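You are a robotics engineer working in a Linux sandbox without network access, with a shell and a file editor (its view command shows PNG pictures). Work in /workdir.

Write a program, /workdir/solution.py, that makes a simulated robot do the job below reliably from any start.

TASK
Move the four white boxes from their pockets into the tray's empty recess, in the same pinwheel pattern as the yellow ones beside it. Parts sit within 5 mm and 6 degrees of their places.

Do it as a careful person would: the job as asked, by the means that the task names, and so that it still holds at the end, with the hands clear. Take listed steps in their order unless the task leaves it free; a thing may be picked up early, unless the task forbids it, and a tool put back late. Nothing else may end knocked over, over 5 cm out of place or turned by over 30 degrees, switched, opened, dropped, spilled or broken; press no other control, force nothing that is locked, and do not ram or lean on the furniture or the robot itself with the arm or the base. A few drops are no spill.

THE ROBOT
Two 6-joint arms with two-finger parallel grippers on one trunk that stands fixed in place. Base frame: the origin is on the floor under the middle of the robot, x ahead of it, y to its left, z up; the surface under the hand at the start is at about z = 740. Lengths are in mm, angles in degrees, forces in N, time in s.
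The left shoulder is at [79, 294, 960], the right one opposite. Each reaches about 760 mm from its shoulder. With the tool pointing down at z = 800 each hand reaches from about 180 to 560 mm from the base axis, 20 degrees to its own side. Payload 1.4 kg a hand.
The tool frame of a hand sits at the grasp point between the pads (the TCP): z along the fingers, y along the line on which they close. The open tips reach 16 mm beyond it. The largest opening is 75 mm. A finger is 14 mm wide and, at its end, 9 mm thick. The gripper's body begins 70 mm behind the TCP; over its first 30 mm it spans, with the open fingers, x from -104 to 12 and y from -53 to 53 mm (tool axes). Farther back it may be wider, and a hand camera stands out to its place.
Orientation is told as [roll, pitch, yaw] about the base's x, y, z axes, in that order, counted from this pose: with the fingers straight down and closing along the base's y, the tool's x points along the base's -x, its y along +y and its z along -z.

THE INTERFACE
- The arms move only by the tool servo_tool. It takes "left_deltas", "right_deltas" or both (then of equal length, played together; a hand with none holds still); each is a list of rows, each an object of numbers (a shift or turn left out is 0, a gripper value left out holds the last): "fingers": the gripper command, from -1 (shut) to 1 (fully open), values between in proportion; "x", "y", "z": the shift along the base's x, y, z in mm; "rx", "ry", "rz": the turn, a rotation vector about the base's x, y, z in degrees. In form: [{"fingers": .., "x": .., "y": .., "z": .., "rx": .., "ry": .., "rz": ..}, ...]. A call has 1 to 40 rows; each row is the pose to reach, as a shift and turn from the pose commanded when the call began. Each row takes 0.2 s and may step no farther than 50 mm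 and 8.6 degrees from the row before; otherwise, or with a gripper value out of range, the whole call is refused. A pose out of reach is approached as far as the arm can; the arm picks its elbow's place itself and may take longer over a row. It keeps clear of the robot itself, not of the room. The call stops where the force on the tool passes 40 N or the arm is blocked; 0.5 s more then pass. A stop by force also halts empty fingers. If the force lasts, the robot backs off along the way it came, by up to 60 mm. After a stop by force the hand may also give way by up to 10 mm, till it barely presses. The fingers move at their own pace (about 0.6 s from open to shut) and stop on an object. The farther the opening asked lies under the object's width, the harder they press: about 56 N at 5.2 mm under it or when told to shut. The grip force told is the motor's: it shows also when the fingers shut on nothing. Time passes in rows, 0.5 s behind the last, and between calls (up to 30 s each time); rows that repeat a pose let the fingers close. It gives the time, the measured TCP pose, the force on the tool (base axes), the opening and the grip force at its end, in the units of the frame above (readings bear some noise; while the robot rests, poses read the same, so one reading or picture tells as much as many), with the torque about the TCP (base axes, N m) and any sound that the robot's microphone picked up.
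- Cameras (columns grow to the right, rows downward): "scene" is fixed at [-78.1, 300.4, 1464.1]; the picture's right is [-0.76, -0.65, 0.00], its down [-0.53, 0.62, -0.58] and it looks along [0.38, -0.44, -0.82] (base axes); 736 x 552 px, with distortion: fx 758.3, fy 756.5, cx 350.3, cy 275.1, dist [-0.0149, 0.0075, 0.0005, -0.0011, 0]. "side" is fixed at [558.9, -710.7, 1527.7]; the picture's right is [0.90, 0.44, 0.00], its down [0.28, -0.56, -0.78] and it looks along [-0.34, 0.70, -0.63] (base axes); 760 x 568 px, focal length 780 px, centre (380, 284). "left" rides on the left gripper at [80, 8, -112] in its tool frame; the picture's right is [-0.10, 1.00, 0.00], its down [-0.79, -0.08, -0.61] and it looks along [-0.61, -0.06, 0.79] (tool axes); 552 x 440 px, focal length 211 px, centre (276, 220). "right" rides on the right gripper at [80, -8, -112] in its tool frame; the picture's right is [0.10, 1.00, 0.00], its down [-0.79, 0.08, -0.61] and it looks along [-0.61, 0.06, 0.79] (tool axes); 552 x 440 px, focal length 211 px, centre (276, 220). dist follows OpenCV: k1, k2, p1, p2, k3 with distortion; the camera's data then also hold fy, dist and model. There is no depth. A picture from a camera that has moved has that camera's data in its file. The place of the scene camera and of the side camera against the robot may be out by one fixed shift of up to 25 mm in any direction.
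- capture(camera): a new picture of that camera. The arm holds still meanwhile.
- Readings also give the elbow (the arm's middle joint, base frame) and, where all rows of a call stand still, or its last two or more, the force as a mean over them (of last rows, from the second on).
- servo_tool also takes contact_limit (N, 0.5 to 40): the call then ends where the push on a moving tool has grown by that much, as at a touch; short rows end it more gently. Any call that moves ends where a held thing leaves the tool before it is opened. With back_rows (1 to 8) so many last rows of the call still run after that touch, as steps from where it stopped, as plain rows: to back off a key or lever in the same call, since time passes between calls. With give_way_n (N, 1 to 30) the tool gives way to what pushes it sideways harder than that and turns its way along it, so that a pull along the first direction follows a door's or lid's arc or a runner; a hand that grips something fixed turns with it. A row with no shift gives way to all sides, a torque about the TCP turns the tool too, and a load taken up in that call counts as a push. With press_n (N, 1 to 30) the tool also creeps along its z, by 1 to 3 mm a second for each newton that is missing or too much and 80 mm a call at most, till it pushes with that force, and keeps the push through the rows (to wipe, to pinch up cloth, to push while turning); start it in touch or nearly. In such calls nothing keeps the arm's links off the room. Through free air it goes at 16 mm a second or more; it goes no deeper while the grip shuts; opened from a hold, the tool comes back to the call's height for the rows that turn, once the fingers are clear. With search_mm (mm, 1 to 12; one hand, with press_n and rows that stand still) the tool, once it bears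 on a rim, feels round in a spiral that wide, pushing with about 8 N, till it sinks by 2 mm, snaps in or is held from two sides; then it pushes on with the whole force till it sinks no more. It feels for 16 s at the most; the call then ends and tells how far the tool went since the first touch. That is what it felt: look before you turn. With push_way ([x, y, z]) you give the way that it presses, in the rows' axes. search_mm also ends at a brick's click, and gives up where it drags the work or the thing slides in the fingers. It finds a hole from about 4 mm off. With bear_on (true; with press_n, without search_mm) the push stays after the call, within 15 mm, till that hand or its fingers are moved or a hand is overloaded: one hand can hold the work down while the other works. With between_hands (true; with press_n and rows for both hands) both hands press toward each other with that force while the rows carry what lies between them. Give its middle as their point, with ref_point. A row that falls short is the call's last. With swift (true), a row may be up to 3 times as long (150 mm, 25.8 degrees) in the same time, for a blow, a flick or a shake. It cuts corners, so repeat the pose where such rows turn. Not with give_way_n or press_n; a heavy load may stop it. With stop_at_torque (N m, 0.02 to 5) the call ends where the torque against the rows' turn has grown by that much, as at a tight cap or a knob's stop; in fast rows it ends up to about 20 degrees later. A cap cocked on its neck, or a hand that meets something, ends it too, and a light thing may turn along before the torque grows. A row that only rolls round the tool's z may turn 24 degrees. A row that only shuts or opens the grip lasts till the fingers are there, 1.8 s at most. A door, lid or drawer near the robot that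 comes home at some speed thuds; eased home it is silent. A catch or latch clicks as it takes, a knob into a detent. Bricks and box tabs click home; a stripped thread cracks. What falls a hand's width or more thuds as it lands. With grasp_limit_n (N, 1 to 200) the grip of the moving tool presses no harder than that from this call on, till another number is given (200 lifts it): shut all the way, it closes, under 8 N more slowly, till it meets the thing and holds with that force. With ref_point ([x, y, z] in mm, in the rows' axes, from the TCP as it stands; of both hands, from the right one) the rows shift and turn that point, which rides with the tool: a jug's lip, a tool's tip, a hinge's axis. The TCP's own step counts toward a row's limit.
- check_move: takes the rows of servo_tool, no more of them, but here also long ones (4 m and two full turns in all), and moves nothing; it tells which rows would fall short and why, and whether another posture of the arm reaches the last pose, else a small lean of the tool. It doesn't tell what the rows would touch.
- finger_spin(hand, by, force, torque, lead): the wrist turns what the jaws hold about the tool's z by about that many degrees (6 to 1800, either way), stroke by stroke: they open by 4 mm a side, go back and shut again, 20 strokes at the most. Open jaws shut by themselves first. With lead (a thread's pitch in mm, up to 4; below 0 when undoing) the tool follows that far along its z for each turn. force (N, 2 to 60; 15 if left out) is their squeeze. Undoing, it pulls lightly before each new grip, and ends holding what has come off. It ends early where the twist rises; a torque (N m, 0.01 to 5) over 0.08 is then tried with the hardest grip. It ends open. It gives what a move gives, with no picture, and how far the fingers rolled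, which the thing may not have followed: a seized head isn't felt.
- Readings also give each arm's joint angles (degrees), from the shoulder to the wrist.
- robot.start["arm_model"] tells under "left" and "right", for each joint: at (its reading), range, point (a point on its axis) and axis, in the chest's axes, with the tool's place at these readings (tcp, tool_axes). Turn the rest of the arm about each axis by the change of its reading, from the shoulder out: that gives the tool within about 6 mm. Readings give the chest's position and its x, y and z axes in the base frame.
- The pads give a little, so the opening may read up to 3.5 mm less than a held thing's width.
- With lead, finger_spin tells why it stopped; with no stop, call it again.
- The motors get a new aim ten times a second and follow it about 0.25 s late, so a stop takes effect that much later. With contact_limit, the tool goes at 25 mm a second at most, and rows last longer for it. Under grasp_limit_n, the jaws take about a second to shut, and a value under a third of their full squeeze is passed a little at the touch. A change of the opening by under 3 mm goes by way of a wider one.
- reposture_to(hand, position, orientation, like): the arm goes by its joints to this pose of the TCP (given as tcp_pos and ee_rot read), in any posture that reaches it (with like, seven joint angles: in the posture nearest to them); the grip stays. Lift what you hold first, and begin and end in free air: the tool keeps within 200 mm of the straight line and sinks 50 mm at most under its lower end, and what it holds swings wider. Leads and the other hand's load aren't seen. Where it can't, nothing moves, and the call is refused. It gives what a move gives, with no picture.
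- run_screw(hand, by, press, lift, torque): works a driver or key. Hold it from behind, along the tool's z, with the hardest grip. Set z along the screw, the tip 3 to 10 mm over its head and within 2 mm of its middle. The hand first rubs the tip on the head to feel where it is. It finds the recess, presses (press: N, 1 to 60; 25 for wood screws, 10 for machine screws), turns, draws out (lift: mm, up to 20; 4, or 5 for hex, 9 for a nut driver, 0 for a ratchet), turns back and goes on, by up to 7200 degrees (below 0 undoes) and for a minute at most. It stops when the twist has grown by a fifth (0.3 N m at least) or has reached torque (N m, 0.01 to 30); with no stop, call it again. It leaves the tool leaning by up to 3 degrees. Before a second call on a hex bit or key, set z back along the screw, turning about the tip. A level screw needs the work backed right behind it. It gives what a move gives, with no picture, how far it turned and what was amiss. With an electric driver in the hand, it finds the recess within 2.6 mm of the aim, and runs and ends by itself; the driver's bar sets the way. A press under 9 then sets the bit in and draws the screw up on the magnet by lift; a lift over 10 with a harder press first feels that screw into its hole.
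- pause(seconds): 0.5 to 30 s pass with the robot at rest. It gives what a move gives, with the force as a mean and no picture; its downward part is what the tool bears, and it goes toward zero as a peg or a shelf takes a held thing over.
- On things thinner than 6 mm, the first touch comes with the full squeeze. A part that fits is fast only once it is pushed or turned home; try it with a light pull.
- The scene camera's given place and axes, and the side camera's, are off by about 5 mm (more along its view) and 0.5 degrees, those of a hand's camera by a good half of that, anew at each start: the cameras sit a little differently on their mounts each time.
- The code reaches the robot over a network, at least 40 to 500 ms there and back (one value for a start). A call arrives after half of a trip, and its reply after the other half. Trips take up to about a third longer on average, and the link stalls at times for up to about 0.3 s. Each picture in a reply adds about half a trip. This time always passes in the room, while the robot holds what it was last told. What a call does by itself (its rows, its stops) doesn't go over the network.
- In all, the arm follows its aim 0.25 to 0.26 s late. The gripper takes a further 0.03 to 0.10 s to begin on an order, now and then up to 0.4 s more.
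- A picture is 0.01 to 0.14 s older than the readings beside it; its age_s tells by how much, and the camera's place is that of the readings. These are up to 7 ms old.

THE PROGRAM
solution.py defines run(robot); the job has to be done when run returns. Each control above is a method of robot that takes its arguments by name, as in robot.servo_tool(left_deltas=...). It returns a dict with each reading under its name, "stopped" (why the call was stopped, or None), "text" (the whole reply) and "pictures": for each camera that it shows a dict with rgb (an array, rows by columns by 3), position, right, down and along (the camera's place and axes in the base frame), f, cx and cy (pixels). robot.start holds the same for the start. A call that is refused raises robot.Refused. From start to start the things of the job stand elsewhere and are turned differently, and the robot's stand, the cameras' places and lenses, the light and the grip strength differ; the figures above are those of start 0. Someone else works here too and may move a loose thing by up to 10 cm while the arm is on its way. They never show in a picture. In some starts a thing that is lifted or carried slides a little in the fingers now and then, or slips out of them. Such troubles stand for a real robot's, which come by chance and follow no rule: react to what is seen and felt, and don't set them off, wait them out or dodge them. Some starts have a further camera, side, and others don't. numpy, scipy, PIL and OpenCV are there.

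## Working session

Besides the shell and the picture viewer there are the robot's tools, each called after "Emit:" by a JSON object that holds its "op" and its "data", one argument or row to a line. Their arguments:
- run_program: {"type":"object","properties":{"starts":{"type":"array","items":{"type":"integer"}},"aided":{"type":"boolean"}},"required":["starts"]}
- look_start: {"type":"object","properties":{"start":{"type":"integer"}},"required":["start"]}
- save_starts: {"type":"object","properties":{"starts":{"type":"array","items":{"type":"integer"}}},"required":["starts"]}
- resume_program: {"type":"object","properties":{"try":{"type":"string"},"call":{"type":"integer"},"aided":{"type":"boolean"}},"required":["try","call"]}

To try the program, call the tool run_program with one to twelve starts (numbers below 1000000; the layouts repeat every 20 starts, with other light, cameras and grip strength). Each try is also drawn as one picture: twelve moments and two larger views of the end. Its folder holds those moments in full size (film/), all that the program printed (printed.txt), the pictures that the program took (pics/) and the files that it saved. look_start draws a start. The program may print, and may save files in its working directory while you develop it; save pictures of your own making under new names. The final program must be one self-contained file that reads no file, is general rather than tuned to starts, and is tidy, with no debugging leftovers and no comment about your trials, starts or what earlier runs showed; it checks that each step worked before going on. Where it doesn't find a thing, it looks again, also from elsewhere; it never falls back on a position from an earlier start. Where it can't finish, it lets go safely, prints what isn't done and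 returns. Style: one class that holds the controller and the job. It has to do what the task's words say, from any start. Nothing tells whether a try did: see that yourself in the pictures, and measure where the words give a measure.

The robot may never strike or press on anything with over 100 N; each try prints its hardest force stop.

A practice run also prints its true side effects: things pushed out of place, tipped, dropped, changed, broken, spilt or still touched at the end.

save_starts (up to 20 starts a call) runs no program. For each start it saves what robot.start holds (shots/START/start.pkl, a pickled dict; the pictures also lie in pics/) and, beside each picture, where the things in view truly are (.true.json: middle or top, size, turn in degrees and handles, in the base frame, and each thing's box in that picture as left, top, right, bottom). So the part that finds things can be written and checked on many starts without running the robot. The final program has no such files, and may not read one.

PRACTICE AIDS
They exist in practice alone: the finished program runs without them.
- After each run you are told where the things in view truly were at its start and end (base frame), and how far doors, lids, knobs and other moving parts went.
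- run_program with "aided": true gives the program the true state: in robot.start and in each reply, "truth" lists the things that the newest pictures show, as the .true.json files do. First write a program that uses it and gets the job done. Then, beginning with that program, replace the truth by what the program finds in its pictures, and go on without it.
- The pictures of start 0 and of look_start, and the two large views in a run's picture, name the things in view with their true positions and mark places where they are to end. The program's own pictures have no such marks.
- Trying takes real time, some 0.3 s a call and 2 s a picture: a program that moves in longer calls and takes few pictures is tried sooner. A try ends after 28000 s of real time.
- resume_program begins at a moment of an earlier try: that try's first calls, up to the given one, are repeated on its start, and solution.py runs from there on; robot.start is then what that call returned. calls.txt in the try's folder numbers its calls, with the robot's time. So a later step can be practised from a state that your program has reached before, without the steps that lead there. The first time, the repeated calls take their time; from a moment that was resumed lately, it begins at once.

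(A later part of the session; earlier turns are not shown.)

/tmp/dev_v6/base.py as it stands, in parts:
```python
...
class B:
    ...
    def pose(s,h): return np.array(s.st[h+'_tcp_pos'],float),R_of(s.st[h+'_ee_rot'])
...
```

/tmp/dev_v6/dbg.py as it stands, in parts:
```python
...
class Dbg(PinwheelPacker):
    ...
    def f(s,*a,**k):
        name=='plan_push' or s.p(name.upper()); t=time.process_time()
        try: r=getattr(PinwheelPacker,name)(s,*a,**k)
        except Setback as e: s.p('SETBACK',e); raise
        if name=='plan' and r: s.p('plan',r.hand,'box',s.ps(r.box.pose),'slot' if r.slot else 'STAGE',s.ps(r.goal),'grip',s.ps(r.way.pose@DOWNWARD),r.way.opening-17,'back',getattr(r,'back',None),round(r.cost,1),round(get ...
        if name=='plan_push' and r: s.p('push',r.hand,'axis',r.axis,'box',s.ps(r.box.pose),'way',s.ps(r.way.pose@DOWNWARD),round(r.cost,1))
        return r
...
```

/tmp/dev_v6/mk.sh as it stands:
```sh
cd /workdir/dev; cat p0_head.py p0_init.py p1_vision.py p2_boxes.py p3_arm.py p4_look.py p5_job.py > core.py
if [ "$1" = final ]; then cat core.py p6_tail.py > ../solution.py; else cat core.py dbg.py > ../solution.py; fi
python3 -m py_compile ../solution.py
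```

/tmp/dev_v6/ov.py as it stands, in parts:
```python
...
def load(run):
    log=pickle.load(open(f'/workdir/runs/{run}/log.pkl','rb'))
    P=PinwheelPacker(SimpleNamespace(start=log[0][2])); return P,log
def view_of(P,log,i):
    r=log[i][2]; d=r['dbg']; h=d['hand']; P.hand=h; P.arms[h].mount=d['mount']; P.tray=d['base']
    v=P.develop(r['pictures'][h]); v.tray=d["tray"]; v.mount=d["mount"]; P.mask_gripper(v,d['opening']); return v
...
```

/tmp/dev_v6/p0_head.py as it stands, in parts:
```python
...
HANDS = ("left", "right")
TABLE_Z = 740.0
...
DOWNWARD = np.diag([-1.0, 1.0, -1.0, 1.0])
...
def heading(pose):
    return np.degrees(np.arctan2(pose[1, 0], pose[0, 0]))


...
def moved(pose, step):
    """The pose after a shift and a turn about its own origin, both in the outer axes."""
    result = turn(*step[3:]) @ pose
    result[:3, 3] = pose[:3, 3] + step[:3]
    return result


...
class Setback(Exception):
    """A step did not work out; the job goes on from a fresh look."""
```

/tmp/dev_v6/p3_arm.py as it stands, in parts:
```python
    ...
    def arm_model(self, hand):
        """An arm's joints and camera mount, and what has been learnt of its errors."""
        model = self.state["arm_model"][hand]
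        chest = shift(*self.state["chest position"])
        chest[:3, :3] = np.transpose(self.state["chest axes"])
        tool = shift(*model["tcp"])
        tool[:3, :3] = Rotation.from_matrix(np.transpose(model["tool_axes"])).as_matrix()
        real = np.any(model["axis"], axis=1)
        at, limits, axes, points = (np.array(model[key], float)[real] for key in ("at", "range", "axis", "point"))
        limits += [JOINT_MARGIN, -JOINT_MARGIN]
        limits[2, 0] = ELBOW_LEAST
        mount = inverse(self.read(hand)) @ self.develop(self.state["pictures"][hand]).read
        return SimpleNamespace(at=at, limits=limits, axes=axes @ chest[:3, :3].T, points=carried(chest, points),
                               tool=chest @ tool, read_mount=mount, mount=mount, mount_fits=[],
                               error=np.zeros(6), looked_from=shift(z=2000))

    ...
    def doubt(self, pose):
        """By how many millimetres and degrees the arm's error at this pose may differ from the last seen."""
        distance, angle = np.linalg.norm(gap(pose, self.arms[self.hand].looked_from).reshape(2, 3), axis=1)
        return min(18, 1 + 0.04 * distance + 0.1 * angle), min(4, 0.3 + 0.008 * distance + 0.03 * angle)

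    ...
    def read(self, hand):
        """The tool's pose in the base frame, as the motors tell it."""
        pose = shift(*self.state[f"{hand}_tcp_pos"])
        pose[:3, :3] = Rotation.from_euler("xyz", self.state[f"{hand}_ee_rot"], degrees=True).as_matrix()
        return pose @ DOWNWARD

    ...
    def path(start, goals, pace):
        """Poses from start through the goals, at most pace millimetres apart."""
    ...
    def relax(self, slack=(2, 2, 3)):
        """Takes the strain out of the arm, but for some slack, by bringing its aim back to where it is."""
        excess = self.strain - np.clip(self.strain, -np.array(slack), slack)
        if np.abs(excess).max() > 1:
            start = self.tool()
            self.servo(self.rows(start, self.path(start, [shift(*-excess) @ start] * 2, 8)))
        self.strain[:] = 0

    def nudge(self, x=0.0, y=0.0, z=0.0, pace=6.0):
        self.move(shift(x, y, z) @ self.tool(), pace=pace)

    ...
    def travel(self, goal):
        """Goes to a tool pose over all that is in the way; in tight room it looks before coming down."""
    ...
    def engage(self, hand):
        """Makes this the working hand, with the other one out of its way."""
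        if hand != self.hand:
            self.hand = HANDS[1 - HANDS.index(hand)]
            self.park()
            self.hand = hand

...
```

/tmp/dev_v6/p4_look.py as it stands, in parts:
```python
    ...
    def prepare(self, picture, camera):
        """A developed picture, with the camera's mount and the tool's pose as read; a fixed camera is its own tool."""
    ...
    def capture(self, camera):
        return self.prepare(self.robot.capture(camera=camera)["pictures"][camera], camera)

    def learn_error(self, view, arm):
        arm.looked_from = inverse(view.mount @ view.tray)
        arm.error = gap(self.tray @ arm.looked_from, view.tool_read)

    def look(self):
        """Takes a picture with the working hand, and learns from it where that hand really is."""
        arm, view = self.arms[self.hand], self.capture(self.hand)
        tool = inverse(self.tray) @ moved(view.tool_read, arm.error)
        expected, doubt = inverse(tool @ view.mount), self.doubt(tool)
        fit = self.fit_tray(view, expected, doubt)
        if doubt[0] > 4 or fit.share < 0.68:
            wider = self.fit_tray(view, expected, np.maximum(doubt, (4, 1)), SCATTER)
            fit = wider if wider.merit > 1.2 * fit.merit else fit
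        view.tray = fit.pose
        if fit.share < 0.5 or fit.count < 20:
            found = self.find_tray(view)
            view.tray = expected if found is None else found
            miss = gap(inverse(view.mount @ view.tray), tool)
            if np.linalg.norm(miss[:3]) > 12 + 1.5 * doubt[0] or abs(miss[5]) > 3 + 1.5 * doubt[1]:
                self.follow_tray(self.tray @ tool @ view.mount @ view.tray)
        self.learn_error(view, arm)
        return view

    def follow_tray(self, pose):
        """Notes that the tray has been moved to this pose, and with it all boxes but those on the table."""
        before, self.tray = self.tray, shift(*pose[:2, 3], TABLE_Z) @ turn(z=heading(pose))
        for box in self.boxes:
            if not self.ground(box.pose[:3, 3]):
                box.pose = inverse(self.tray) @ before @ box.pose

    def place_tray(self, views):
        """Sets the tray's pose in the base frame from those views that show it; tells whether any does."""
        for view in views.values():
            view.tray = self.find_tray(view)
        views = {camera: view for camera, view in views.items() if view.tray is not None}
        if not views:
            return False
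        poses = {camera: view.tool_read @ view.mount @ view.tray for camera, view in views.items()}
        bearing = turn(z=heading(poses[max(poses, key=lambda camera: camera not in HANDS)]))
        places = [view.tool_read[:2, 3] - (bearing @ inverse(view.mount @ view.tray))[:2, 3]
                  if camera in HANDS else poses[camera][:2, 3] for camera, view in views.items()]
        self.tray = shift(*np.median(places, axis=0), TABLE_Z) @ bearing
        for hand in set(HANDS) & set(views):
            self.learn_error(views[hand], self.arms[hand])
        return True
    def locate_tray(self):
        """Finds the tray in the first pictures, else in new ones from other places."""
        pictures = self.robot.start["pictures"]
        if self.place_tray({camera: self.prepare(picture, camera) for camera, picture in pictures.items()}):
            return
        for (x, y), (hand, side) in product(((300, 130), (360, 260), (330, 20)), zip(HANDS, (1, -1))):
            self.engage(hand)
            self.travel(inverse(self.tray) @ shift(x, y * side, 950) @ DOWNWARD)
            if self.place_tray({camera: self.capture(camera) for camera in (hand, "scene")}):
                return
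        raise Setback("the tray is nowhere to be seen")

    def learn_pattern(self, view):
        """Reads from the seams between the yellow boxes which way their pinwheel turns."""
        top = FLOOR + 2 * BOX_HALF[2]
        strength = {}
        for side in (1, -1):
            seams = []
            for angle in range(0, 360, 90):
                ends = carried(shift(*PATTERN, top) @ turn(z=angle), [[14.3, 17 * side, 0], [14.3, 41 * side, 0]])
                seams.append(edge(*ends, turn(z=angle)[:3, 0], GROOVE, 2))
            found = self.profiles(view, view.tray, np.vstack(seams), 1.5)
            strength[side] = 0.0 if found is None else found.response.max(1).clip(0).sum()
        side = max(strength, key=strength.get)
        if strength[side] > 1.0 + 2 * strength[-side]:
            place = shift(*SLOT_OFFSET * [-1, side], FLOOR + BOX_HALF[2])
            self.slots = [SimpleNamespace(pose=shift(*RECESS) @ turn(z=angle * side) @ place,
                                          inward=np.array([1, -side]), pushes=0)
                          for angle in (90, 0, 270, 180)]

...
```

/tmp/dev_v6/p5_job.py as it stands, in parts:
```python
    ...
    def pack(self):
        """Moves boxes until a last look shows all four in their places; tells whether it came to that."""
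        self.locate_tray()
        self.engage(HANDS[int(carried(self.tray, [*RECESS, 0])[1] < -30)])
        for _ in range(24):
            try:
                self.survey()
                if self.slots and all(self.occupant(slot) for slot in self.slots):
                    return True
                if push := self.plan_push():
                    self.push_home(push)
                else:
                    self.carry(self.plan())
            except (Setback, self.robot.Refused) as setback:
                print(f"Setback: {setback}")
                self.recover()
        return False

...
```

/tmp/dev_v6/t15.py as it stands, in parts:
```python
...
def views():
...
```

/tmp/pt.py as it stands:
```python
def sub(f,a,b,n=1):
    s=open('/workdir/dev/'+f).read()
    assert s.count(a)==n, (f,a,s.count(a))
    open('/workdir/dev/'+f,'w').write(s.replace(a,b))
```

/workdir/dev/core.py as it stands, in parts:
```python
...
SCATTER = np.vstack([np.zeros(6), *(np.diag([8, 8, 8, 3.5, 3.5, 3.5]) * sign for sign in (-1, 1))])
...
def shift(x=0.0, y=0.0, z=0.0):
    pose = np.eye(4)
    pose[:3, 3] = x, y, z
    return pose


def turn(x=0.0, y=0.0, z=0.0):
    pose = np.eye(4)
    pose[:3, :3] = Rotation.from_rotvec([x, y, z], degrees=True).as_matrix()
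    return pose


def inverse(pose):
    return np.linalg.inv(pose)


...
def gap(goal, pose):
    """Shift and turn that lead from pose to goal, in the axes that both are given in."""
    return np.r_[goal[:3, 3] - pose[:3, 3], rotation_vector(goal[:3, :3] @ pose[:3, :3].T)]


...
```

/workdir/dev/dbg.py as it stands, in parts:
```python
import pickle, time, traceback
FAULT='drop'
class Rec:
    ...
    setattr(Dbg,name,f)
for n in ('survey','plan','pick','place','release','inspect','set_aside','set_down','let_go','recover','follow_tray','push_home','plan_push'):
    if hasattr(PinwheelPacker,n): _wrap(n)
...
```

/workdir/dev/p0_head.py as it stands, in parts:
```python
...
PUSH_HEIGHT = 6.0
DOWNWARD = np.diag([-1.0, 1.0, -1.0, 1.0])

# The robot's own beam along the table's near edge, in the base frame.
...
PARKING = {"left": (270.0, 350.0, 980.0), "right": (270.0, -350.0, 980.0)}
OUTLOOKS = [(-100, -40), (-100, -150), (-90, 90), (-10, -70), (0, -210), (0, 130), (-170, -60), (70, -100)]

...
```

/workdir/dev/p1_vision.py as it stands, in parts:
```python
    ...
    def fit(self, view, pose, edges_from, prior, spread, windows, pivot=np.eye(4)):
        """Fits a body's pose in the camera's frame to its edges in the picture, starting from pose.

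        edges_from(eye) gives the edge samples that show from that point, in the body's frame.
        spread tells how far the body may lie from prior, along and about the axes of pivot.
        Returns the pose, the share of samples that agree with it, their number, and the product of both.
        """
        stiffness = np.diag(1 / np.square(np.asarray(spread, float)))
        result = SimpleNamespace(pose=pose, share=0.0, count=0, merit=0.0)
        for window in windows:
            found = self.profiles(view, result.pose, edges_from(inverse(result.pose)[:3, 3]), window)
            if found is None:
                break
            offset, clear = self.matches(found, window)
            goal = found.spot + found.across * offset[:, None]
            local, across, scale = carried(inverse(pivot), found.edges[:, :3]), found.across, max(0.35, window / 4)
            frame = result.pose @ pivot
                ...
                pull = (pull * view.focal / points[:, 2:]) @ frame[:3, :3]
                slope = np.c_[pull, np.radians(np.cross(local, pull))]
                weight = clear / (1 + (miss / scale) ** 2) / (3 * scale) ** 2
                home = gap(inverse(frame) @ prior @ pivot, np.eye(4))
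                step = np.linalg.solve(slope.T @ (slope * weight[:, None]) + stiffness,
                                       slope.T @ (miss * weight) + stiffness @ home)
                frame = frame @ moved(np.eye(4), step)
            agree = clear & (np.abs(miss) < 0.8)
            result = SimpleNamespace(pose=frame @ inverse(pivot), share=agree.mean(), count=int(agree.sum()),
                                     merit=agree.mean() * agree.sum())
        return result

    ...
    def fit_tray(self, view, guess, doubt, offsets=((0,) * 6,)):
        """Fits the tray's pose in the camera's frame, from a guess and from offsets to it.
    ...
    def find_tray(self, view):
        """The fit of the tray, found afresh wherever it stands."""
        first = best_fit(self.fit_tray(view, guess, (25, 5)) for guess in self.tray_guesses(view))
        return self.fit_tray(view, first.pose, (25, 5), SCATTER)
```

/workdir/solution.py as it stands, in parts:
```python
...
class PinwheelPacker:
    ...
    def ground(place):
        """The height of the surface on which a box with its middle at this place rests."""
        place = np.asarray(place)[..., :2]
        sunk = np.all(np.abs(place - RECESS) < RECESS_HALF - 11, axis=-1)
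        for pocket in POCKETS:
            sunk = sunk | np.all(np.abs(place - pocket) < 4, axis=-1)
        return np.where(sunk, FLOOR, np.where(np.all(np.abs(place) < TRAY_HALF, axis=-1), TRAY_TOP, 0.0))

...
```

```bash
cd /workdir/dev; export OMP_NUM_THREADS=1 OPENBLAS_NUM_THREADS=1; cat > t25.py <<'E'
import sys,pickle,time
from ov import *
rng=np.random.default_rng(int(sys.argv[1]))
for run in sys.argv[2:]:
    P,log=load(run); idx=[i for i,l in enumerate(log) if 'dbg' in l[2]]
    for i in rng.choice(idx,8,replace=False):
        v=view_of(P,log,i); d=log[i][2]['dbg']; true=v.tray
        P.boxes=[SimpleNamespace(pose=p,half=h) for p,h,_ in d['boxes']]
        good=P.fit_tray(v,true,(1,.3))
        r=rng.uniform(8,100); a=rng.uniform(0,7); th=rng.uniform(-15,15)*rng.integers(2)
        exp=true@shift(r*np.cos(a),r*np.sin(a))@turn(z=th)
        loc=P.fit_tray(v,exp,(10,2.5),SCATTER); f=P.find_tray(v)
        err=lambda T:np.linalg.norm(gap(inverse(v.mount@T),inverse(v.mount@true))[:3])
        print(run,i,'tool',inverse(v.mount@true)[:3,3].round(),f'true {good.share:.2f} {good.count} | off {r:.0f} {th:.0f} local {loc.share:.2f} {loc.count} e{err(loc.pose):.0f} | find {f.share:.2f} {f.count} e{err(f.pose):.0f}',flush=True)
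E
time timeout 570 python3 t25.py 1 020_start143 020_start150 018_start126 017_start107 018_start18 018_start14 2>&1 | tail -80
```

```text
020_start143 233 tool [ 20. -36.  68.] true 0.98 170 | off 59 0 local 0.23 36 e58 | find 0.98 170 e0
020_start143 113 tool [ 80. -47.  74.] true 0.95 185 | off 58 0 local 0.36 89 e58 | find 0.95 186 e0
020_start143 9 tool [ -72. -108.   57.] true 0.83 134 | off 50 -0 local 0.54 76 e46 | find 0.86 139 e0
020_start143 242 tool [-18. -37.  62.] true 0.93 173 | off 27 0 local 0.93 173 e0 | find 0.93 173 e0
020_start143 210 tool [-19. -26.  40.] true 0.88 169 | off 53 0 local 0.17 48 e55 | find 0.32 56 e158
020_start143 40 tool [ 56. -65. 115.] true 0.86 183 | off 75 -7 local 0.18 31 e79 | find 0.89 189 e0
020_start143 184 tool [-18. -31.  63.] true 0.96 196 | off 97 -0 local 0.16 25 e85 | find 0.97 198 e0
020_start143 123 tool [ 82. -53.  47.] true 0.95 141 | off 65 3 local 0.26 43 e60 | find 0.97 142 e0
020_start150 11 tool [-73.   1.  35.] true 0.72 122 | off 32 0 local 0.42 78 e30 | find 0.72 123 e0
020_start150 124 tool [-20. -42.  57.] true 0.96 198 | off 77 10 local 0.10 25 e72 | find 0.96 198 e0
020_start150 111 tool [ 20. -34.  39.] true 0.96 136 | off 71 -9 local 0.06 8 e77 | find 0.97 136 e0
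020_start150 153 tool [ 83. -46.  77.] true 0.88 149 | off 26 11 local 0.32 55 e35 | find 0.89 150 e0
020_start150 257 tool [ 90. -97.  79.] true 0.95 232 | off 87 -1 local 0.28 58 e88 | find 0.96 233 e0
020_start150 139 tool [-64. -61.  71.] true 0.90 179 | off 9 0 local 0.90 178 e0 | find 0.90 179 e0
020_start150 211 tool [ 73. -32.  61.] true 0.84 142 | off 85 -9 local 0.17 21 e61 | find 0.85 145 e0
020_start150 259 tool [  90. -101.   62.] true 0.85 181 | off 82 -10 local 0.24 34 e35 | find 0.93 196 e1
018_start126 169 tool [ 29. -84.  41.] true 0.69 135 | off 89 -8 local 0.25 44 e95 | find 0.67 131 e0
018_start126 231 tool [  34. -104.   79.] true 0.81 207 | off 79 0 local 0.47 69 e71 | find 0.52 97 e42
018_start126 122 tool [ -17. -106.   61.] true 0.74 98 | off 84 -0 local 0.29 18 e89 | find 0.75 99 e1
018_start126 133 tool [ -18. -108.   37.] true 0.88 112 | off 37 -10 local 0.13 17 e12 | find 0.85 109 e0
018_start126 259 tool [-14. -60. 109.] true 0.92 207 | off 9 -0 local 0.92 208 e0 | find 0.92 208 e0
018_start126 98 tool [ 33. -93.  47.] true 0.73 147 | off 18 -0 local 0.60 120 e4 | find 0.74 148 e1
018_start126 13 tool [-149.  -79.   28.] true 0.67 139 | off 68 11 local 0.20 38 e59 | find 0.69 143 e6
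018_start126 173 tool [ 31. -83.  39.] true 0.70 131 | off 66 -5 local 0.42 42 e48 | find 0.71 133 e0
017_start107 13 tool [-121. -204.   28.] true 0.63 19 | off 72 -0 local 0.00 0 e72 | find 0.27 3 e91
017_start107 127 tool [-72. -54.  58.] true 0.89 170 | off 69 0 local 0.25 41 e60 | find 0.29 43 e252
017_start107 43 tool [ 55. -64. 116.] true 0.90 205 | off 85 -0 local 0.31 68 e55 | find 0.92 209 e0
017_start107 139 tool [  91. -100.   45.] true 0.81 141 | off 42 -0 local 0.46 79 e10 | find 0.04 9 e631
017_start107 166 tool [ 104. -100.   31.] true 0.80 107 | off 34 -6 local 0.45 66 e27 | find 0.02 3 e645
017_start107 87 tool [-76.  53.  57.] true 0.81 158 | off 97 9 local 0.10 11 e91 | find 0.83 161 e0
017_start107 26 tool [ 32. -75.  63.] true 0.83 183 | off 78 13 local 0.08 12 e60 | find 0.84 184 e0
017_start107 32 tool [ 32. -76.  36.] true 0.77 133 | off 54 -0 local 0.21 36 e63 | find 0.84 145 e0
018_start18 93 tool [-146.  -73.   54.] true 0.90 163 | off 97 -0 local 0.23 59 e91 | find 0.90 164 e0
018_start18 51 tool [-67.   1.  80.] true 0.84 214 | off 86 7 local 0.20 59 e83 | find 0.33 90 e20
018_start18 36 tool [ 79. -54.  39.] true 0.75 103 | off 44 0 local 0.31 27 e49 | find 0.80 109 e0
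018_start18 160 tool [ 20. -43.  68.] true 0.94 202 | off 44 4 local 0.60 131 e2 | find 0.95 205 e0
018_start18 24 tool [ 68. -55.  81.] true 0.89 181 | off 56 -3 local 0.26 30 e65 | find 0.90 182 e0
018_start18 90 tool [-143.  -69.   69.] true 0.87 184 | off 95 15 local 0.16 41 e61 | find 0.87 184 e0
018_start18 46 tool [ 84. -51.  61.] true 0.81 133 | off 41 -4 local 0.38 60 e50 | find 0.80 133 e0
018_start18 141 tool [-155. -153.   28.] true 0.80 147 | off 43 -0 local 0.39 67 e29 | find 0.38 32 e491
018_start14 63 tool [ 49. -65. 114.] true 0.94 179 | off 36 -0 local 0.95 180 e0 | find 0.94 180 e0
018_start14 98 tool [ 37. -44.  61.] true 0.98 138 | off 64 4 local 0.09 17 e57 | find 0.98 138 e0
018_start14 203 tool [103. -96.  66.] true 0.87 177 | off 41 -0 local 0.76 141 e52 | find 0.87 178 e1
018_start14 184 tool [ 53. -61. 119.] true 0.96 147 | off 42 -0 local 0.59 82 e24 | find 0.96 147 e0
018_start14 191 tool [126. -95.  55.] true 0.82 135 | off 28 -3 local 0.59 99 e19 | find 0.82 136 e0
018_start14 117 tool [ 86. -56.  62.] true 0.90 113 | off 64 7 local 0.13 25 e61 | find 0.90 112 e0
018_start14 106 tool [ -72. -106.   55.] true 0.84 169 | off 63 8 local 0.44 71 e55 | find 0.90 179 e0
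018_start14 155 tool [-73.  52.  60.] true 0.74 157 | off 15 0 local 0.74 160 e0 | find 0.49 71 e180
real	4m21.972s
user	4m22.770s
sys	0m4.565s
```

```bash
cd /workdir/runs; grep -H " look " 01[0-9]*/trace.txt 020*/trace.txt | sed 's/: */ /' | awk '$5<45 || ($4<0.63 && $4>0)' | cut -c1-120 | head -70
```

```text
010_start102/trace.txt 53 look 1.00 24 tool [ -95.1 -208.5 68.2 1.9 -17.2 -115.2] err [ 4.1 -2.4 -2.8 0.5 -2.1 0.7]
010_start102/trace.txt 55 look 0.93 25 tool [-101.9 -206.4 46.4 -0.2 -19.8 -117.4] err [ 2.8 -3.1 -2.4 0.5 -2.1 0.6]
010_start102/trace.txt 57 look 0.97 31 tool [ -98.5 -204.2 44.5 -0.0 -19.8 -116.7] err [ 2.8 -3.0 -2.2 0.5 -2.1 0.6]
010_start102/trace.txt 58 look 0.97 31 tool [ -98.6 -204.1 44.4 -0.0 -19.8 -116.8] err [ 2.7 -3.0 -2.3 0.5 -2.1 0.5]
010_start102/trace.txt 60 look 0.93 37 tool [ -96.7 -206.0 29.1 0.3 -20.3 -115.9] err [ 2.8 -2.7 -2.1 0.5 -2.1 0.5]
010_start102/trace.txt 62 look 0.93 39 tool [ -97.6 -204.8 26.5 -0.1 -20.4 -116.3] err [ 3.3 -2.5 -2.1 0.5 -2.0 0.6]
010_start102/trace.txt 64 look 0.98 41 tool [ -97.8 -204.6 26.2 -0.1 -20.4 -116.3] err [ 3.5 -2.3 -2.0 0.4 -2.0 0.6]
010_start102/trace.txt 476 look 1.00 41 tool [ 38.2 -294.7 76.8 3.3 -2.7 89.1] err [ 5.1 -6.7 10.2 -3.1 1.2 1.3]
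010_start102/trace.txt 478 look -0.00 0 tool [ 44.4 -281.8 53.3 1.0 5.5 91.2] err [ 5.1 -6.7 10.2 -3.1 1.2 1.3]
010_start102/trace.txt 480 look -0.00 0 tool [ 45.6 -281.0 54.0 3.3 5.9 92.4] err [ 5.1 -6.7 10.2 -3.1 1.2 1.3]
010_start102/trace.txt 507 look 0.95 39 tool [ 40.5 -265.7 78.4 7.4 -5.8 92.4] err [ 6.4 -4.0 6.5 -2.7 1.0 1.4]
010_start102/trace.txt 509 look 1.00 38 tool [ 42.1 -262.5 66.1 5.3 -7.4 92.9] err [ 6.4 -4.7 6.0 -2.9 1.1 1.4]
010_start102/trace.txt 511 look 0.97 36 tool [ 41.1 -260.5 63.8 4.6 -7.6 93.0] err [ 6.4 -5.0 5.7 -3.0 1.1 1.4]
010_start102/trace.txt 513 look 1.00 37 tool [ 38.7 -262.2 51.4 6.2 -7.1 94.2] err [ 6.4 -4.9 6.2 -3.0 1.0 1.4]
010_start102/trace.txt 515 look 0.97 36 tool [ 40.6 -263.5 51.8 7.3 -6.1 94.9] err [ 6.4 -4.7 6.7 -2.9 1.0 1.5]
010_start102/trace.txt 516 look 0.97 36 tool [ 40.6 -263.5 51.9 7.3 -6.1 94.9] err [ 6.4 -4.6 6.8 -2.9 1.0 1.5]
010_start102/trace.txt 518 look -0.95 0 tool [ 43.7 -261.0 38.2 5.8 -6.1 94.8] err [ 6.4 -4.6 6.8 -2.9 1.0 1.5]
010_start102/trace.txt 520 look -0.00 0 tool [ 41.4 -257.2 35.4 5.6 8.3 97.4] err [ 6.4 -4.6 6.8 -2.9 1.0 1.5]
010_start102/trace.txt 530 look 1.00 43 tool [ 36.9 -258.5 86.4 14.5 3.1 95.3] err [ 5.8 -3.8 12.4 -3.6 1.2 1.7]
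010_start102/trace.txt 532 look 0.95 37 tool [ 36.8 -261.9 67.0 10.8 0.9 95.6] err [ 5.8 -5.1 11.0 -3.9 1.3 1.6]
010_start102/trace.txt 534 look 1.00 39 tool [ 36.7 -260.5 64.5 10.7 0.3 95.5] err [ 5.8 -5.3 10.8 -4.0 1.3 1.6]
010_start102/trace.txt 536 look -1.00 0 tool [ 32.7 -257.7 46.8 8.7 0.8 95.4] err [ 5.8 -5.3 10.8 -4.0 1.3 1.6]
010_start102/trace.txt 538 look -0.94 0 tool [ 32.6 -253.9 46.7 9.1 1.1 96.3] err [ 5.8 -5.3 10.8 -4.0 1.3 1.6]
010_start102/trace.txt 539 look -0.89 0 tool [ 32.6 -253.9 46.7 9.1 1.1 96.3] err [ 5.8 -5.3 10.8 -4.0 1.3 1.6]
010_start102/trace.txt 541 look -0.00 0 tool [ 34.2 -253.2 37.7 8.6 1.7 95.9] err [ 5.8 -5.3 10.8 -4.0 1.3 1.6]
010_start102/trace.txt 625 look 1.00 40 tool [ 42.3 -291.8 77.2 2.7 -3.4 89.7] err [ 5.2 -5.9 9.9 -2.9 1.1 1.4]
010_start102/trace.txt 627 look -0.00 0 tool [ 39.5 -287.2 48.1 -0.4 -4.8 88.3] err [ 5.2 -5.9 9.9 -2.9 1.1 1.4]
010_start102/trace.txt 629 look -0.00 0 tool [ 38.9 -285.9 48.1 -0.6 -3.8 88.7] err [ 5.2 -5.9 9.9 -2.9 1.1 1.4]
010_start102/trace.txt 631 look -0.00 0 tool [ 39.0 -285.5 48.0 -0.5 -5.6 88.9] err [ 5.2 -5.9 9.9 -2.9 1.1 1.4]
010_start105/trace.txt 115 look 0.90 44 tool [-124.6 -174.5 46.8 1.1 -15.5 47.7] err [ 2.5 -14.2 -4.6 -2.0 3.6 2.8]
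010_start105/trace.txt 117 look 0.89 39 tool [-124.5 -173.0 46.0 -0.2 -14.8 48.6] err [ 2.9 -14.5 -4.8 -2.1 3.5 2.8]
010_start105/trace.txt 118 look 0.89 39 tool [-124.5 -173.0 46.0 -0.2 -14.8 48.6] err [ 2.9 -14.5 -4.8 -2.1 3.5 2.8]
010_start105/trace.txt 120 look 0.86 24 tool [-122.4 -171.2 28.7 -0.5 -14.9 48.7] err [ 2.9 -14.6 -4.9 -2.1 3.5 2.8]
010_start105/trace.txt 122 look -0.82 0 tool [-123.9 -172.0 25.7 -0.1 -14.8 48.3] err [ 2.9 -14.6 -4.9 -2.1 3.5 2.8]
010_start105/trace.txt 124 look -1.00 0 tool [-124.6 -171.9 24.9 -0.0 -14.7 48.3] err [ 2.9 -14.6 -4.9 -2.1 3.5 2.8]
010_start106/trace.txt 67 look 0.61 134 tool [-149.5 -80.5 49.2 -0.1 -35.6 0.2] err [-5.2 14.3 2.6 0.9 -1.4 -2.9]
010_start106/trace.txt 68 look 0.62 136 tool [-149.5 -80.4 49.0 -0.2 -35.5 0.2] err [-5.2 14.3 2.4 0.9 -1.4 -3.0]
010_start106/trace.txt 70 look 0.61 113 tool [-149.7 -80.3 28.2 -0.4 -35.0 0.2] err [-5.9 14.3 2.3 0.8 -1.5 -2.8]
010_start106/trace.txt 72 look 0.54 95 tool [-148.8 -80.4 28.5 -0.2 -35.0 0.2] err [-6.0 14.4 2.5 0.8 -1.4 -2.7]
010_start107/trace.txt 54 look 0.62 60 tool [-143.3 9.9 49.7 0.4 10.0 -3.8] err [-1.5 21.8 -0.4 1.8 -2.6 -1.0]
010_start107/trace.txt 59 look 0.62 44 tool [-145.1 6.3 27.1 0.1 10.2 -3.3] err [-2.6 21.9 -0.6 2.0 -2.6 -0.8]
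010_start107/trace.txt 61 look 0.62 48 tool [-144.7 6.5 26.3 0.1 10.1 -3.4] err [-2.2 21.6 -0.6 2.0 -2.6 -0.8]
010_start107/trace.txt 141 look 0.73 30 tool [-121.8 -208.7 47.5 0.5 -4.8 59.8] err [ 0.5 13.0 5.0 0.8 -2.8 -0.9]
010_start107/trace.txt 142 look 0.76 31 tool [-121.8 -208.7 47.5 0.5 -4.8 59.8] err [ 0.5 13.0 5.0 0.8 -2.8 -0.9]
010_start107/trace.txt 144 look -0.79 0 tool [-120.7 -206.3 26.1 -0.3 -5.0 60.1] err [ 0.5 13.0 5.0 0.8 -2.8 -0.9]
010_start107/trace.txt 146 look -0.57 0 tool [-121.5 -206.9 25.1 -0.1 -4.7 60.3] err [ 0.5 13.0 5.0 0.8 -2.8 -0.9]
010_start109/trace.txt 157 look 0.60 50 tool [-153.0 83.5 25.5 0.1 10.0 -6.0] err [ 1.0 9.6 -6.5 1.5 -4.0 1.2]
010_start109/trace.txt 159 look 0.61 50 tool [-152.3 83.1 25.5 0.2 9.7 -6.1] err [ 1.3 9.4 -6.1 1.5 -4.0 1.1]
017_start102/trace.txt 53 look 1.00 28 tool [ -92.2 -206.5 70.6 1.8 -17.0 -115.6] err [ 4.3 -2.1 -2.1 0.5 -2.3 0.7]
017_start102/trace.txt 55 look 0.96 24 tool [-102.1 -208.0 48.4 0.0 -20.0 -116.9] err [ 2.8 -2.9 -2.0 0.4 -2.2 0.7]
017_start102/trace.txt 57 look 1.00 39 tool [ -98.2 -204.0 43.4 -0.1 -19.9 -116.5] err [ 2.8 -2.5 -2.1 0.4 -2.3 0.6]
017_start102/trace.txt 58 look 0.97 38 tool [ -98.3 -204.0 43.4 -0.1 -19.9 -116.5] err [ 2.8 -2.5 -2.1 0.5 -2.3 0.5]
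017_start102/trace.txt 60 look 1.00 39 tool [ -96.5 -205.2 31.0 -0.1 -20.1 -116.3] err [ 3.5 -2.2 -2.0 0.4 -2.2 0.6]
017_start102/trace.txt 62 look 0.90 36 tool [ -98.5 -206.2 27.6 0.1 -20.2 -116.1] err [ 3.5 -2.4 -1.8 0.4 -2.2 0.6]
017_start102/trace.txt 64 look 0.97 39 tool [ -98.3 -205.9 27.5 0.1 -20.4 -116.0] err [ 3.5 -2.4 -1.9 0.4 -2.1 0.7]
017_start107/trace.txt 8 look 0.65 28 tool [-120.6 -205.5 50.1 -0.1 -5.0 60.5] err [ 0.4 13.4 5.5 0.5 -2.7 -0.6]
017_start107/trace.txt 9 look 0.70 30 tool [-120.6 -205.8 49.9 -0.2 -4.9 60.5] err [ 0.4 13.1 5.3 0.4 -2.7 -0.6]
017_start107/trace.txt 11 look 0.66 21 tool [-118.4 -205.5 28.8 -0.3 -5.0 60.6] err [ 0.3 12.6 4.9 0.4 -2.7 -0.6]
017_start107/trace.txt 13 look -0.67 0 tool [-120.0 -204.4 27.9 0.2 -5.0 60.7] err [ 0.3 12.6 4.9 0.4 -2.7 -0.6]
017_start107/trace.txt 15 look -0.52 0 tool [-120.5 -204.1 28.0 0.3 -5.0 60.6] err [ 0.3 12.6 4.9 0.4 -2.7 -0.6]
018_start125/trace.txt 99 look 0.86 36 tool [-123.0 -173.9 51.2 0.6 -15.3 48.2] err [ -5.1 -11.2 -1.6 -2.0 3.7 2.9]
018_start125/trace.txt 100 look 0.86 36 tool [-123.0 -173.9 51.2 0.6 -15.3 48.2] err [ -5.0 -11.2 -1.6 -2.0 3.6 2.9]
018_start125/trace.txt 102 look 0.91 30 tool [-123.0 -172.8 29.9 -0.1 -15.5 48.7] err [ -4.8 -11.6 -1.6 -2.0 3.6 2.9]
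018_start125/trace.txt 104 look 1.00 29 tool [-123.3 -173.0 29.4 -0.3 -15.3 48.8] err [ -4.8 -11.8 -1.7 -2.0 3.6 2.8]
018_start129/trace.txt 11 look 0.82 37 tool [-152.6 -106.3 27.9 0.2 15.0 57.7] err [-0.6 5.0 -5.5 1.7 -5.0 1.7]
018_start129/trace.txt 13 look 0.83 39 tool [-152.6 -106.4 27.7 0.2 15.0 57.6] err [-0.6 5.0 -5.6 1.7 -4.9 1.6]
018_start16/trace.txt 8 look 0.91 39 tool [-124.8 -182.7 43.9 -1.0 -14.7 -127.6] err [ 5.7 12.5 -5.8 2.5 -1.7 -2.6]
018_start16/trace.txt 9 look 0.91 39 tool [-124.9 -182.7 43.9 -1.1 -14.7 -127.6] err [ 5.6 12.5 -5.8 2.5 -1.7 -2.6]
018_start16/trace.txt 11 look 0.91 41 tool [-123.4 -187.6 34.4 0.7 -15.6 -128.2] err [ 5.8 12.3 -5.8 2.4 -1.7 -2.6]
018_start16/trace.txt 13 look 0.92 44 tool [-125.6 -183.8 25.9 -0.1 -15.2 -128.1] err [ 5.7 12.1 -5.4 2.4 -1.7 -2.5]
```

```bash
cd /workdir/dev; cat > /tmp/patch8.py <<'E'
import sys,re; sys.path.insert(0,'/tmp')
from pt import sub
f='/workdir/dev/p4_look.py'; s=open(f).read()
a=s.index('    def look(self)'); b=s.index('    def learn_pattern')
s=s[:a]+'''    def look(self):
        """Takes a picture with the working hand, and learns from it where that hand really is."""
        arm, view = self.arms[self.hand], self.capture(self.hand)
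        tool = inverse(self.tray) @ moved(view.tool_read, arm.error)
        view.tray, doubt = inverse(tool @ view.mount), self.doubt(tool)
        fit = self.fit_tray(view, view.tray, doubt)
        if doubt[0] > 4 or fit.share < 0.68:
            wider = self.fit_tray(view, view.tray, np.maximum(doubt, (4, 1)), SCATTER)
            fit = wider if wider.merit > 1.2 * fit.merit else fit
        in_sight = fit.samples > 60
        if in_sight and fit.share < 0.62:
            found = self.find_tray(view)
            fit = found if found.share > 0.6 and found.merit > 1.2 * fit.merit else fit
        miss = gap(inverse(view.mount @ fit.pose), tool)
        near = np.linalg.norm(miss[:3]) < 15 + 1.2 * doubt[0] and abs(miss[5]) < 4 + 1.5 * doubt[1]
        if near and fit.share > 0.48 and fit.count >= 20:
            view.tray = fit.pose
            self.learn_error(view, arm)
        elif in_sight:
            self.regain_tray()
            raise Setback("the tray was not where it had been")
        return view

    def place_tray(self, views):
        """Sets the tray's pose in the base frame from those views that show it; tells whether any does."""
        shown = {}
        for camera, view in views.items():
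            fit = self.find_tray(view)
            if fit.share > (0.6 if camera in HANDS else 0.45) and fit.count > 70:
                view.tray, shown[camera] = fit.pose, view
        if not shown:
            return False
        poses = {camera: view.tool_read @ view.mount @ view.tray for camera, view in shown.items()}
        bearing = turn(z=heading(poses[max(poses, key=lambda camera: camera not in HANDS)]))
        places = [view.tool_read[:2, 3] - (bearing @ inverse(view.mount @ view.tray))[:2, 3]
                  if camera in HANDS else poses[camera][:2, 3] for camera, view in shown.items()]
        self.tray = shift(*np.median(places, axis=0), TABLE_Z) @ bearing
        for hand, arm in self.arms.items():
            arm.looked_from = FAR_AWAY
            if hand in shown:
                self.learn_error(shown[hand], arm)
        return True

    def locate_tray(self, views):
        """Finds the tray in these views, else in new ones from other places."""
        if self.place_tray(views):
            return
        for (x, y), hand in product(LOOKOUTS, [self.hand] if self.held else HANDS):
            self.engage(hand)
            self.travel(inverse(self.tray) @ shift(x, y if hand == "left" else -y, TABLE_Z + 210) @ DOWNWARD)
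            if self.place_tray({camera: self.capture(camera) for camera in (hand, "scene")}):
                return
        raise Setback("the tray is nowhere to be seen")

    def regain_tray(self):
        """Rises and finds the tray anew. Boxes that lie on the table have not moved with it."""
        before = self.tray
        self.relax()
        self.nudge(z=np.clip(120 - self.tool()[2, 3], 5, 60))
        self.locate_tray({camera: self.capture(camera) for camera in (self.hand, "scene")})
        for box in self.boxes:
            if box is self.held:
                box.pose = self.tool() @ box.grip
            elif not self.ground(box.pose[:3, 3]):
                box.pose = inverse(self.tray) @ before @ box.pose

'''+s[b:]
open(f,'w').write(s)
sub('p1_vision.py','SimpleNamespace(pose=pose, share=0.0, count=0, merit=0.0)','SimpleNamespace(pose=pose, samples=0, share=0.0, count=0, merit=0.0)')
sub('p1_vision.py','''SimpleNamespace(pose=frame @ inverse(pivot), share=agree.mean(), count=int(agree.sum()),
                                     merit=agree.mean() * agree.sum())''','''SimpleNamespace(pose=frame @ inverse(pivot), samples=len(agree), share=agree.mean(),
                                     count=int(agree.sum()), merit=agree.mean() * agree.sum())''')
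sub('p1_vision.py','Returns the pose, the share of samples that agree with it, their number, and the product of both.',
 'Returns the pose and the number of samples in sight; of those that agree with the pose, the share,\n        the count and, as merit, the product of both.')
sub('p3_arm.py','looked_from=shift(z=2000)','looked_from=FAR_AWAY')
sub('p0_head.py','OUTLOOKS = [','LOOKOUTS = [(300, 130), (360, 260), (330, 20)]\nOUTLOOKS = [')
sub('p0_head.py','DOWNWARD = np.diag([-1.0, 1.0, -1.0, 1.0])','DOWNWARD = np.diag([-1.0, 1.0, -1.0, 1.0])\nFAR_AWAY = np.array([[1, 0, 0, 0], [0, 1, 0, 0], [0, 0, 1, 2000], [0, 0, 0, 1.0]])')
sub('p5_job.py','''        self.locate_tray()
''','''        pictures = self.robot.start["pictures"]
        self.locate_tray({camera: self.prepare(picture, camera) for camera, picture in pictures.items()})
''')
sub('dbg.py',"'follow_tray'","'regain_tray'")
sub('dbg.py',"FAULT='drop'","FAULT='tray'")
E
python3 /tmp/patch8.py; sh mk.sh; grep -n "FAULT=" ../solution.py | head -2
```

```text
1444:FAULT='tray'
1462:        if FAULT=='drop' and s.held is not None and s.faults<2 and s.held.pose[2,3]>30 and 'x' in rows[0] and s.rng.random()<s.chance(rows):
```

Emit:
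{"op": "run_program", "data": {
  "starts": [160,163,166,167],
  "aided": true
}}

```text
start 160: the program ran to its end; ended at 435 s after 227 calls; force stops 0; side effects: none; picture: runs/021_start160/film.png
truly, at the start (base frame, mm): pallet box middle [305.0, 162.0, 758.0], turned -90.0 degrees; pallet box middle [305.0, 110.0, 758.0], turned -90.0 degrees; pallet box middle [305.0, 58.0, 758.0], turned -90.0 degrees; pallet box middle [297.0, -88.0, 751.0], turned -116.0 degrees; steel roller middle [305.0, -158.0, 757.0], turned -90.0 degrees; steel roller middle [305.0, -206.0, 757.0], turned -90.0 degrees; steel roller middle [429.0, -158.0, 757.0], turned -90.0 degrees; pallet tray middle [377.0, 110.0, 767.0], turned -90.0 degrees; pallet box middle [418.0, 203.0, 758.0], turned 90.0 degrees; brake roller middle [305.0, -254.0, 757.0], turned -90.0 degrees; pallet box middle [403.0, 160.0, 758.0], turned -180.0 degrees; steel roller middle [429.0, -206.0, 757.0], turned -90.0 degrees; pallet box middle [461.0, 188.0, 758.0], turned 0.0 degrees; pallet box middle [446.0, 145.0, 758.0], turned -90.0 degrees; steel roller middle [305.0, -302.0, 757.0], turned -90.0 degrees; brake roller middle [429.0, -254.0, 757.0], turned -90.0 degrees
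truly, at the end (base frame, mm): pallet box middle [405.0, 30.0, 758.0], turned 0.0 degrees; pallet box middle [448.0, 19.0, 758.0], turned -90.0 degrees; pallet box middle [462.0, 62.0, 758.0], turned 180.0 degrees; pallet box middle [420.0, 73.0, 758.0], turned -90.0 degrees; steel roller middle [305.0, -302.0, 757.0], turned -90.0 degrees; brake roller middle [305.0, -254.0, 757.0], turned -90.0 degrees; steel roller middle [305.0, -206.0, 757.0], turned -90.0 degrees; brake roller middle [429.0, -254.0, 757.0], turned -90.0 degrees; steel roller middle [305.0, -158.0, 757.0], turned -90.0 degrees; pallet box middle [418.0, 203.0, 758.0], turned 90.0 degrees; steel roller middle [429.0, -206.0, 757.0], turned -90.0 degrees; pallet box middle [403.0, 160.0, 758.0], turned 180.0 degrees; pallet box middle [461.0, 188.0, 758.0], turned 0.0 degrees; steel roller middle [429.0, -158.0, 757.0], turned -90.0 degrees; pallet box middle [446.0, 145.0, 758.0], turned -90.0 degrees; pallet tray middle [377.0, 110.0, 767.0], turned -90.0 degrees
Setback: the tray was not where it had been
Setback: the tray was not where it had been
Done: the four white boxes sit in the recess.

start 163: the program ran to its end; ended at 398 s after 191 calls; force stops 0; side effects: none; picture: runs/021_start163/film.png
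truly, at the start (base frame, mm): pallet box middle [355.0, 62.0, 758.0], turned -90.0 degrees; pallet box middle [355.0, 10.0, 758.0], turned -90.0 degrees; pallet box middle [355.0, -42.0, 758.0], turned -90.0 degrees; pallet box middle [355.0, -94.0, 758.0], turned -90.0 degrees; pallet box middle [468.0, 103.0, 758.0], turned 90.0 degrees; pallet box middle [453.0, 60.0, 758.0], turned -180.0 degrees; pallet box middle [511.0, 88.0, 758.0], turned 0.0 degrees; steel roller middle [355.0, -258.0, 757.0], turned -90.0 degrees; pallet box middle [496.0, 45.0, 758.0], turned -90.0 degrees; pallet tray middle [427.0, 10.0, 767.0], turned -90.0 degrees; steel roller middle [355.0, -306.0, 757.0], turned -90.0 degrees; steel roller middle [479.0, -258.0, 757.0], turned -90.0 degrees; brake roller middle [355.0, -354.0, 757.0], turned -90.0 degrees; steel roller middle [479.0, -306.0, 757.0], turned -90.0 degrees; brake roller middle [479.0, -354.0, 757.0], turned -90.0 degrees; steel roller middle [355.0, -402.0, 757.0], turned -90.0 degrees
truly, at the end (base frame, mm): pallet box middle [453.0, -70.0, 758.0], turned 0.0 degrees; pallet box middle [495.0, -84.0, 758.0], turned -90.0 degrees; pallet box middle [469.0, -26.0, 758.0], turned -89.0 degrees; pallet box middle [512.0, -41.0, 758.0], turned 0.0 degrees; brake roller middle [355.0, -354.0, 757.0], turned -90.0 degrees; steel roller middle [355.0, -306.0, 757.0], turned -90.0 degrees; steel roller middle [355.0, -402.0, 757.0], turned -90.0 degrees; steel roller middle [355.0, -258.0, 757.0], turned -90.0 degrees; brake roller middle [479.0, -354.0, 757.0], turned -90.0 degrees; steel roller middle [479.0, -306.0, 757.0], turned -90.0 degrees; steel roller middle [479.0, -258.0, 757.0], turned -90.0 degrees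; pallet box middle [468.0, 103.0, 758.0], turned 90.0 degrees; pallet box middle [453.0, 60.0, 758.0], turned 180.0 degrees; pallet box middle [511.0, 88.0, 758.0], turned 0.0 degrees; pallet box middle [496.0, 45.0, 758.0], turned -90.0 degrees; pallet tray middle [427.0, 10.0, 767.0], turned -90.0 degrees
Setback: the tray was not where it had been
Done: the four white boxes sit in the recess.

start 166: the program ran to its end; ended at 841 s after 399 calls; force stops 0; side effects: none; picture: runs/021_start166/film.png
truly, at the start (base frame, mm): pallet box middle [455.0, 12.0, 758.0], turned -90.0 degrees; pallet box middle [455.0, -40.0, 758.0], turned -90.0 degrees; pallet box middle [455.0, -92.0, 758.0], turned -90.0 degrees; pallet box middle [384.0, -121.0, 751.0], turned 179.0 degrees; steel roller middle [455.0, -308.0, 757.0], turned -90.0 degrees; steel roller middle [455.0, -356.0, 757.0], turned -90.0 degrees; brake roller middle [455.0, -404.0, 757.0], turned -90.0 degrees; steel roller middle [579.0, -308.0, 757.0], turned -90.0 degrees; steel roller middle [455.0, -452.0, 757.0], turned -90.0 degrees; steel roller middle [579.0, -356.0, 757.0], turned -90.0 degrees; pallet tray middle [527.0, -40.0, 767.0], turned -90.0 degrees; brake roller middle [579.0, -404.0, 757.0], turned -90.0 degrees; pallet box middle [553.0, 10.0, 758.0], turned -180.0 degrees; pallet box middle [568.0, 53.0, 758.0], turned 90.0 degrees; pallet box middle [596.0, -5.0, 758.0], turned -90.0 degrees; pallet box middle [611.0, 38.0, 758.0], turned 0.0 degrees
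truly, at the end (base frame, mm): pallet box middle [508.0, -145.0, 765.0], turned -2.0 degrees; pallet box middle [569.0, -76.0, 758.0], turned 90.0 degrees; pallet box middle [552.0, -120.0, 758.0], turned 180.0 degrees; pallet box middle [612.0, -88.0, 758.0], turned 180.0 degrees; steel roller middle [455.0, -356.0, 757.0], turned -90.0 degrees; steel roller middle [455.0, -308.0, 757.0], turned -90.0 degrees; brake roller middle [455.0, -404.0, 757.0], turned -90.0 degrees; steel roller middle [455.0, -452.0, 757.0], turned -90.0 degrees; steel roller middle [579.0, -356.0, 757.0], turned -90.0 degrees; steel roller middle [579.0, -308.0, 757.0], turned -90.0 degrees; brake roller middle [579.0, -404.0, 757.0], turned -90.0 degrees
Setback: the box slipped out of the fingers
Setback: the tray was not where it had been
Setback: the tray was not where it had been
Setback: the box is not where it was
Setback: the hand is held up
Setback: the box is not where it was
Setback: no way to take a box to a free place
Setback: no way to take a box to a free place
Setback: no way to take a box to a free place
Setback: no way to take a box to a free place
Setback: no way to take a box to a free place
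Setback: no way to take a box to a free place
Setback: no way to take a box to a free place
Setback: no way to take a box to a free place
Setback: no way to take a box to a free place
Setback: no way to take a box to a free place
Setback: no way to take a box to a free place
Not done: 1 of the four places in the recess are not seen to be filled.

start 167: the program ran to its end; ended at 393 s after 211 calls; force stops 0; side effects: none; picture: runs/021_start167/film.png
truly, at the start (base frame, mm): pallet box middle [305.0, 12.0, 758.0], turned -90.0 degrees; pallet box middle [237.0, -35.0, 751.0], turned -4.0 degrees; pallet box middle [305.0, -92.0, 758.0], turned -90.0 degrees; pallet box middle [257.0, -243.0, 751.0], turned 60.0 degrees; steel roller middle [429.0, -308.0, 757.0], turned -90.0 degrees; steel roller middle [305.0, -308.0, 757.0], turned -90.0 degrees; steel roller middle [429.0, -356.0, 757.0], turned -90.0 degrees; steel roller middle [305.0, -356.0, 757.0], turned -90.0 degrees; brake roller middle [429.0, -404.0, 757.0], turned -90.0 degrees; brake roller middle [305.0, -404.0, 757.0], turned -90.0 degrees; pallet box middle [403.0, 10.0, 758.0], turned 180.0 degrees; pallet tray middle [377.0, -40.0, 767.0], turned -90.0 degrees; pallet box middle [418.0, 53.0, 758.0], turned 90.0 degrees; steel roller middle [305.0, -452.0, 757.0], turned -90.0 degrees; pallet box middle [446.0, -5.0, 758.0], turned -90.0 degrees; pallet box middle [461.0, 38.0, 758.0], turned 0.0 degrees
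truly, at the end (base frame, mm): pallet box middle [459.0, -88.0, 758.0], turned 180.0 degrees; pallet box middle [416.0, -77.0, 758.0], turned 90.0 degrees; pallet box middle [447.0, -131.0, 758.0], turned -90.0 degrees; pallet box middle [403.0, -120.0, 760.0], turned 0.0 degrees; steel roller middle [305.0, -356.0, 757.0], turned -90.0 degrees; brake roller middle [305.0, -404.0, 757.0], turned -90.0 degrees; steel roller middle [305.0, -308.0, 757.0], turned -90.0 degrees; steel roller middle [305.0, -452.0, 757.0], turned -90.0 degrees; steel roller middle [429.0, -356.0, 757.0], turned -90.0 degrees; brake roller middle [429.0, -404.0, 757.0], turned -90.0 degrees; steel roller middle [429.0, -308.0, 757.0], turned -90.0 degrees; pallet box middle [418.0, 53.0, 758.0], turned 90.0 degrees; pallet tray middle [377.0, -40.0, 767.0], turned -90.0 degrees; pallet box middle [461.0, 38.0, 758.0], turned 0.0 degrees; pallet box middle [403.0, 10.0, 758.0], turned 180.0 degrees; pallet box middle [446.0, -5.0, 758.0], turned -90.0 degrees
Setback: the box is not where it was
Setback: the tray was not where it had been
Done: the four white boxes sit in the recess.
```

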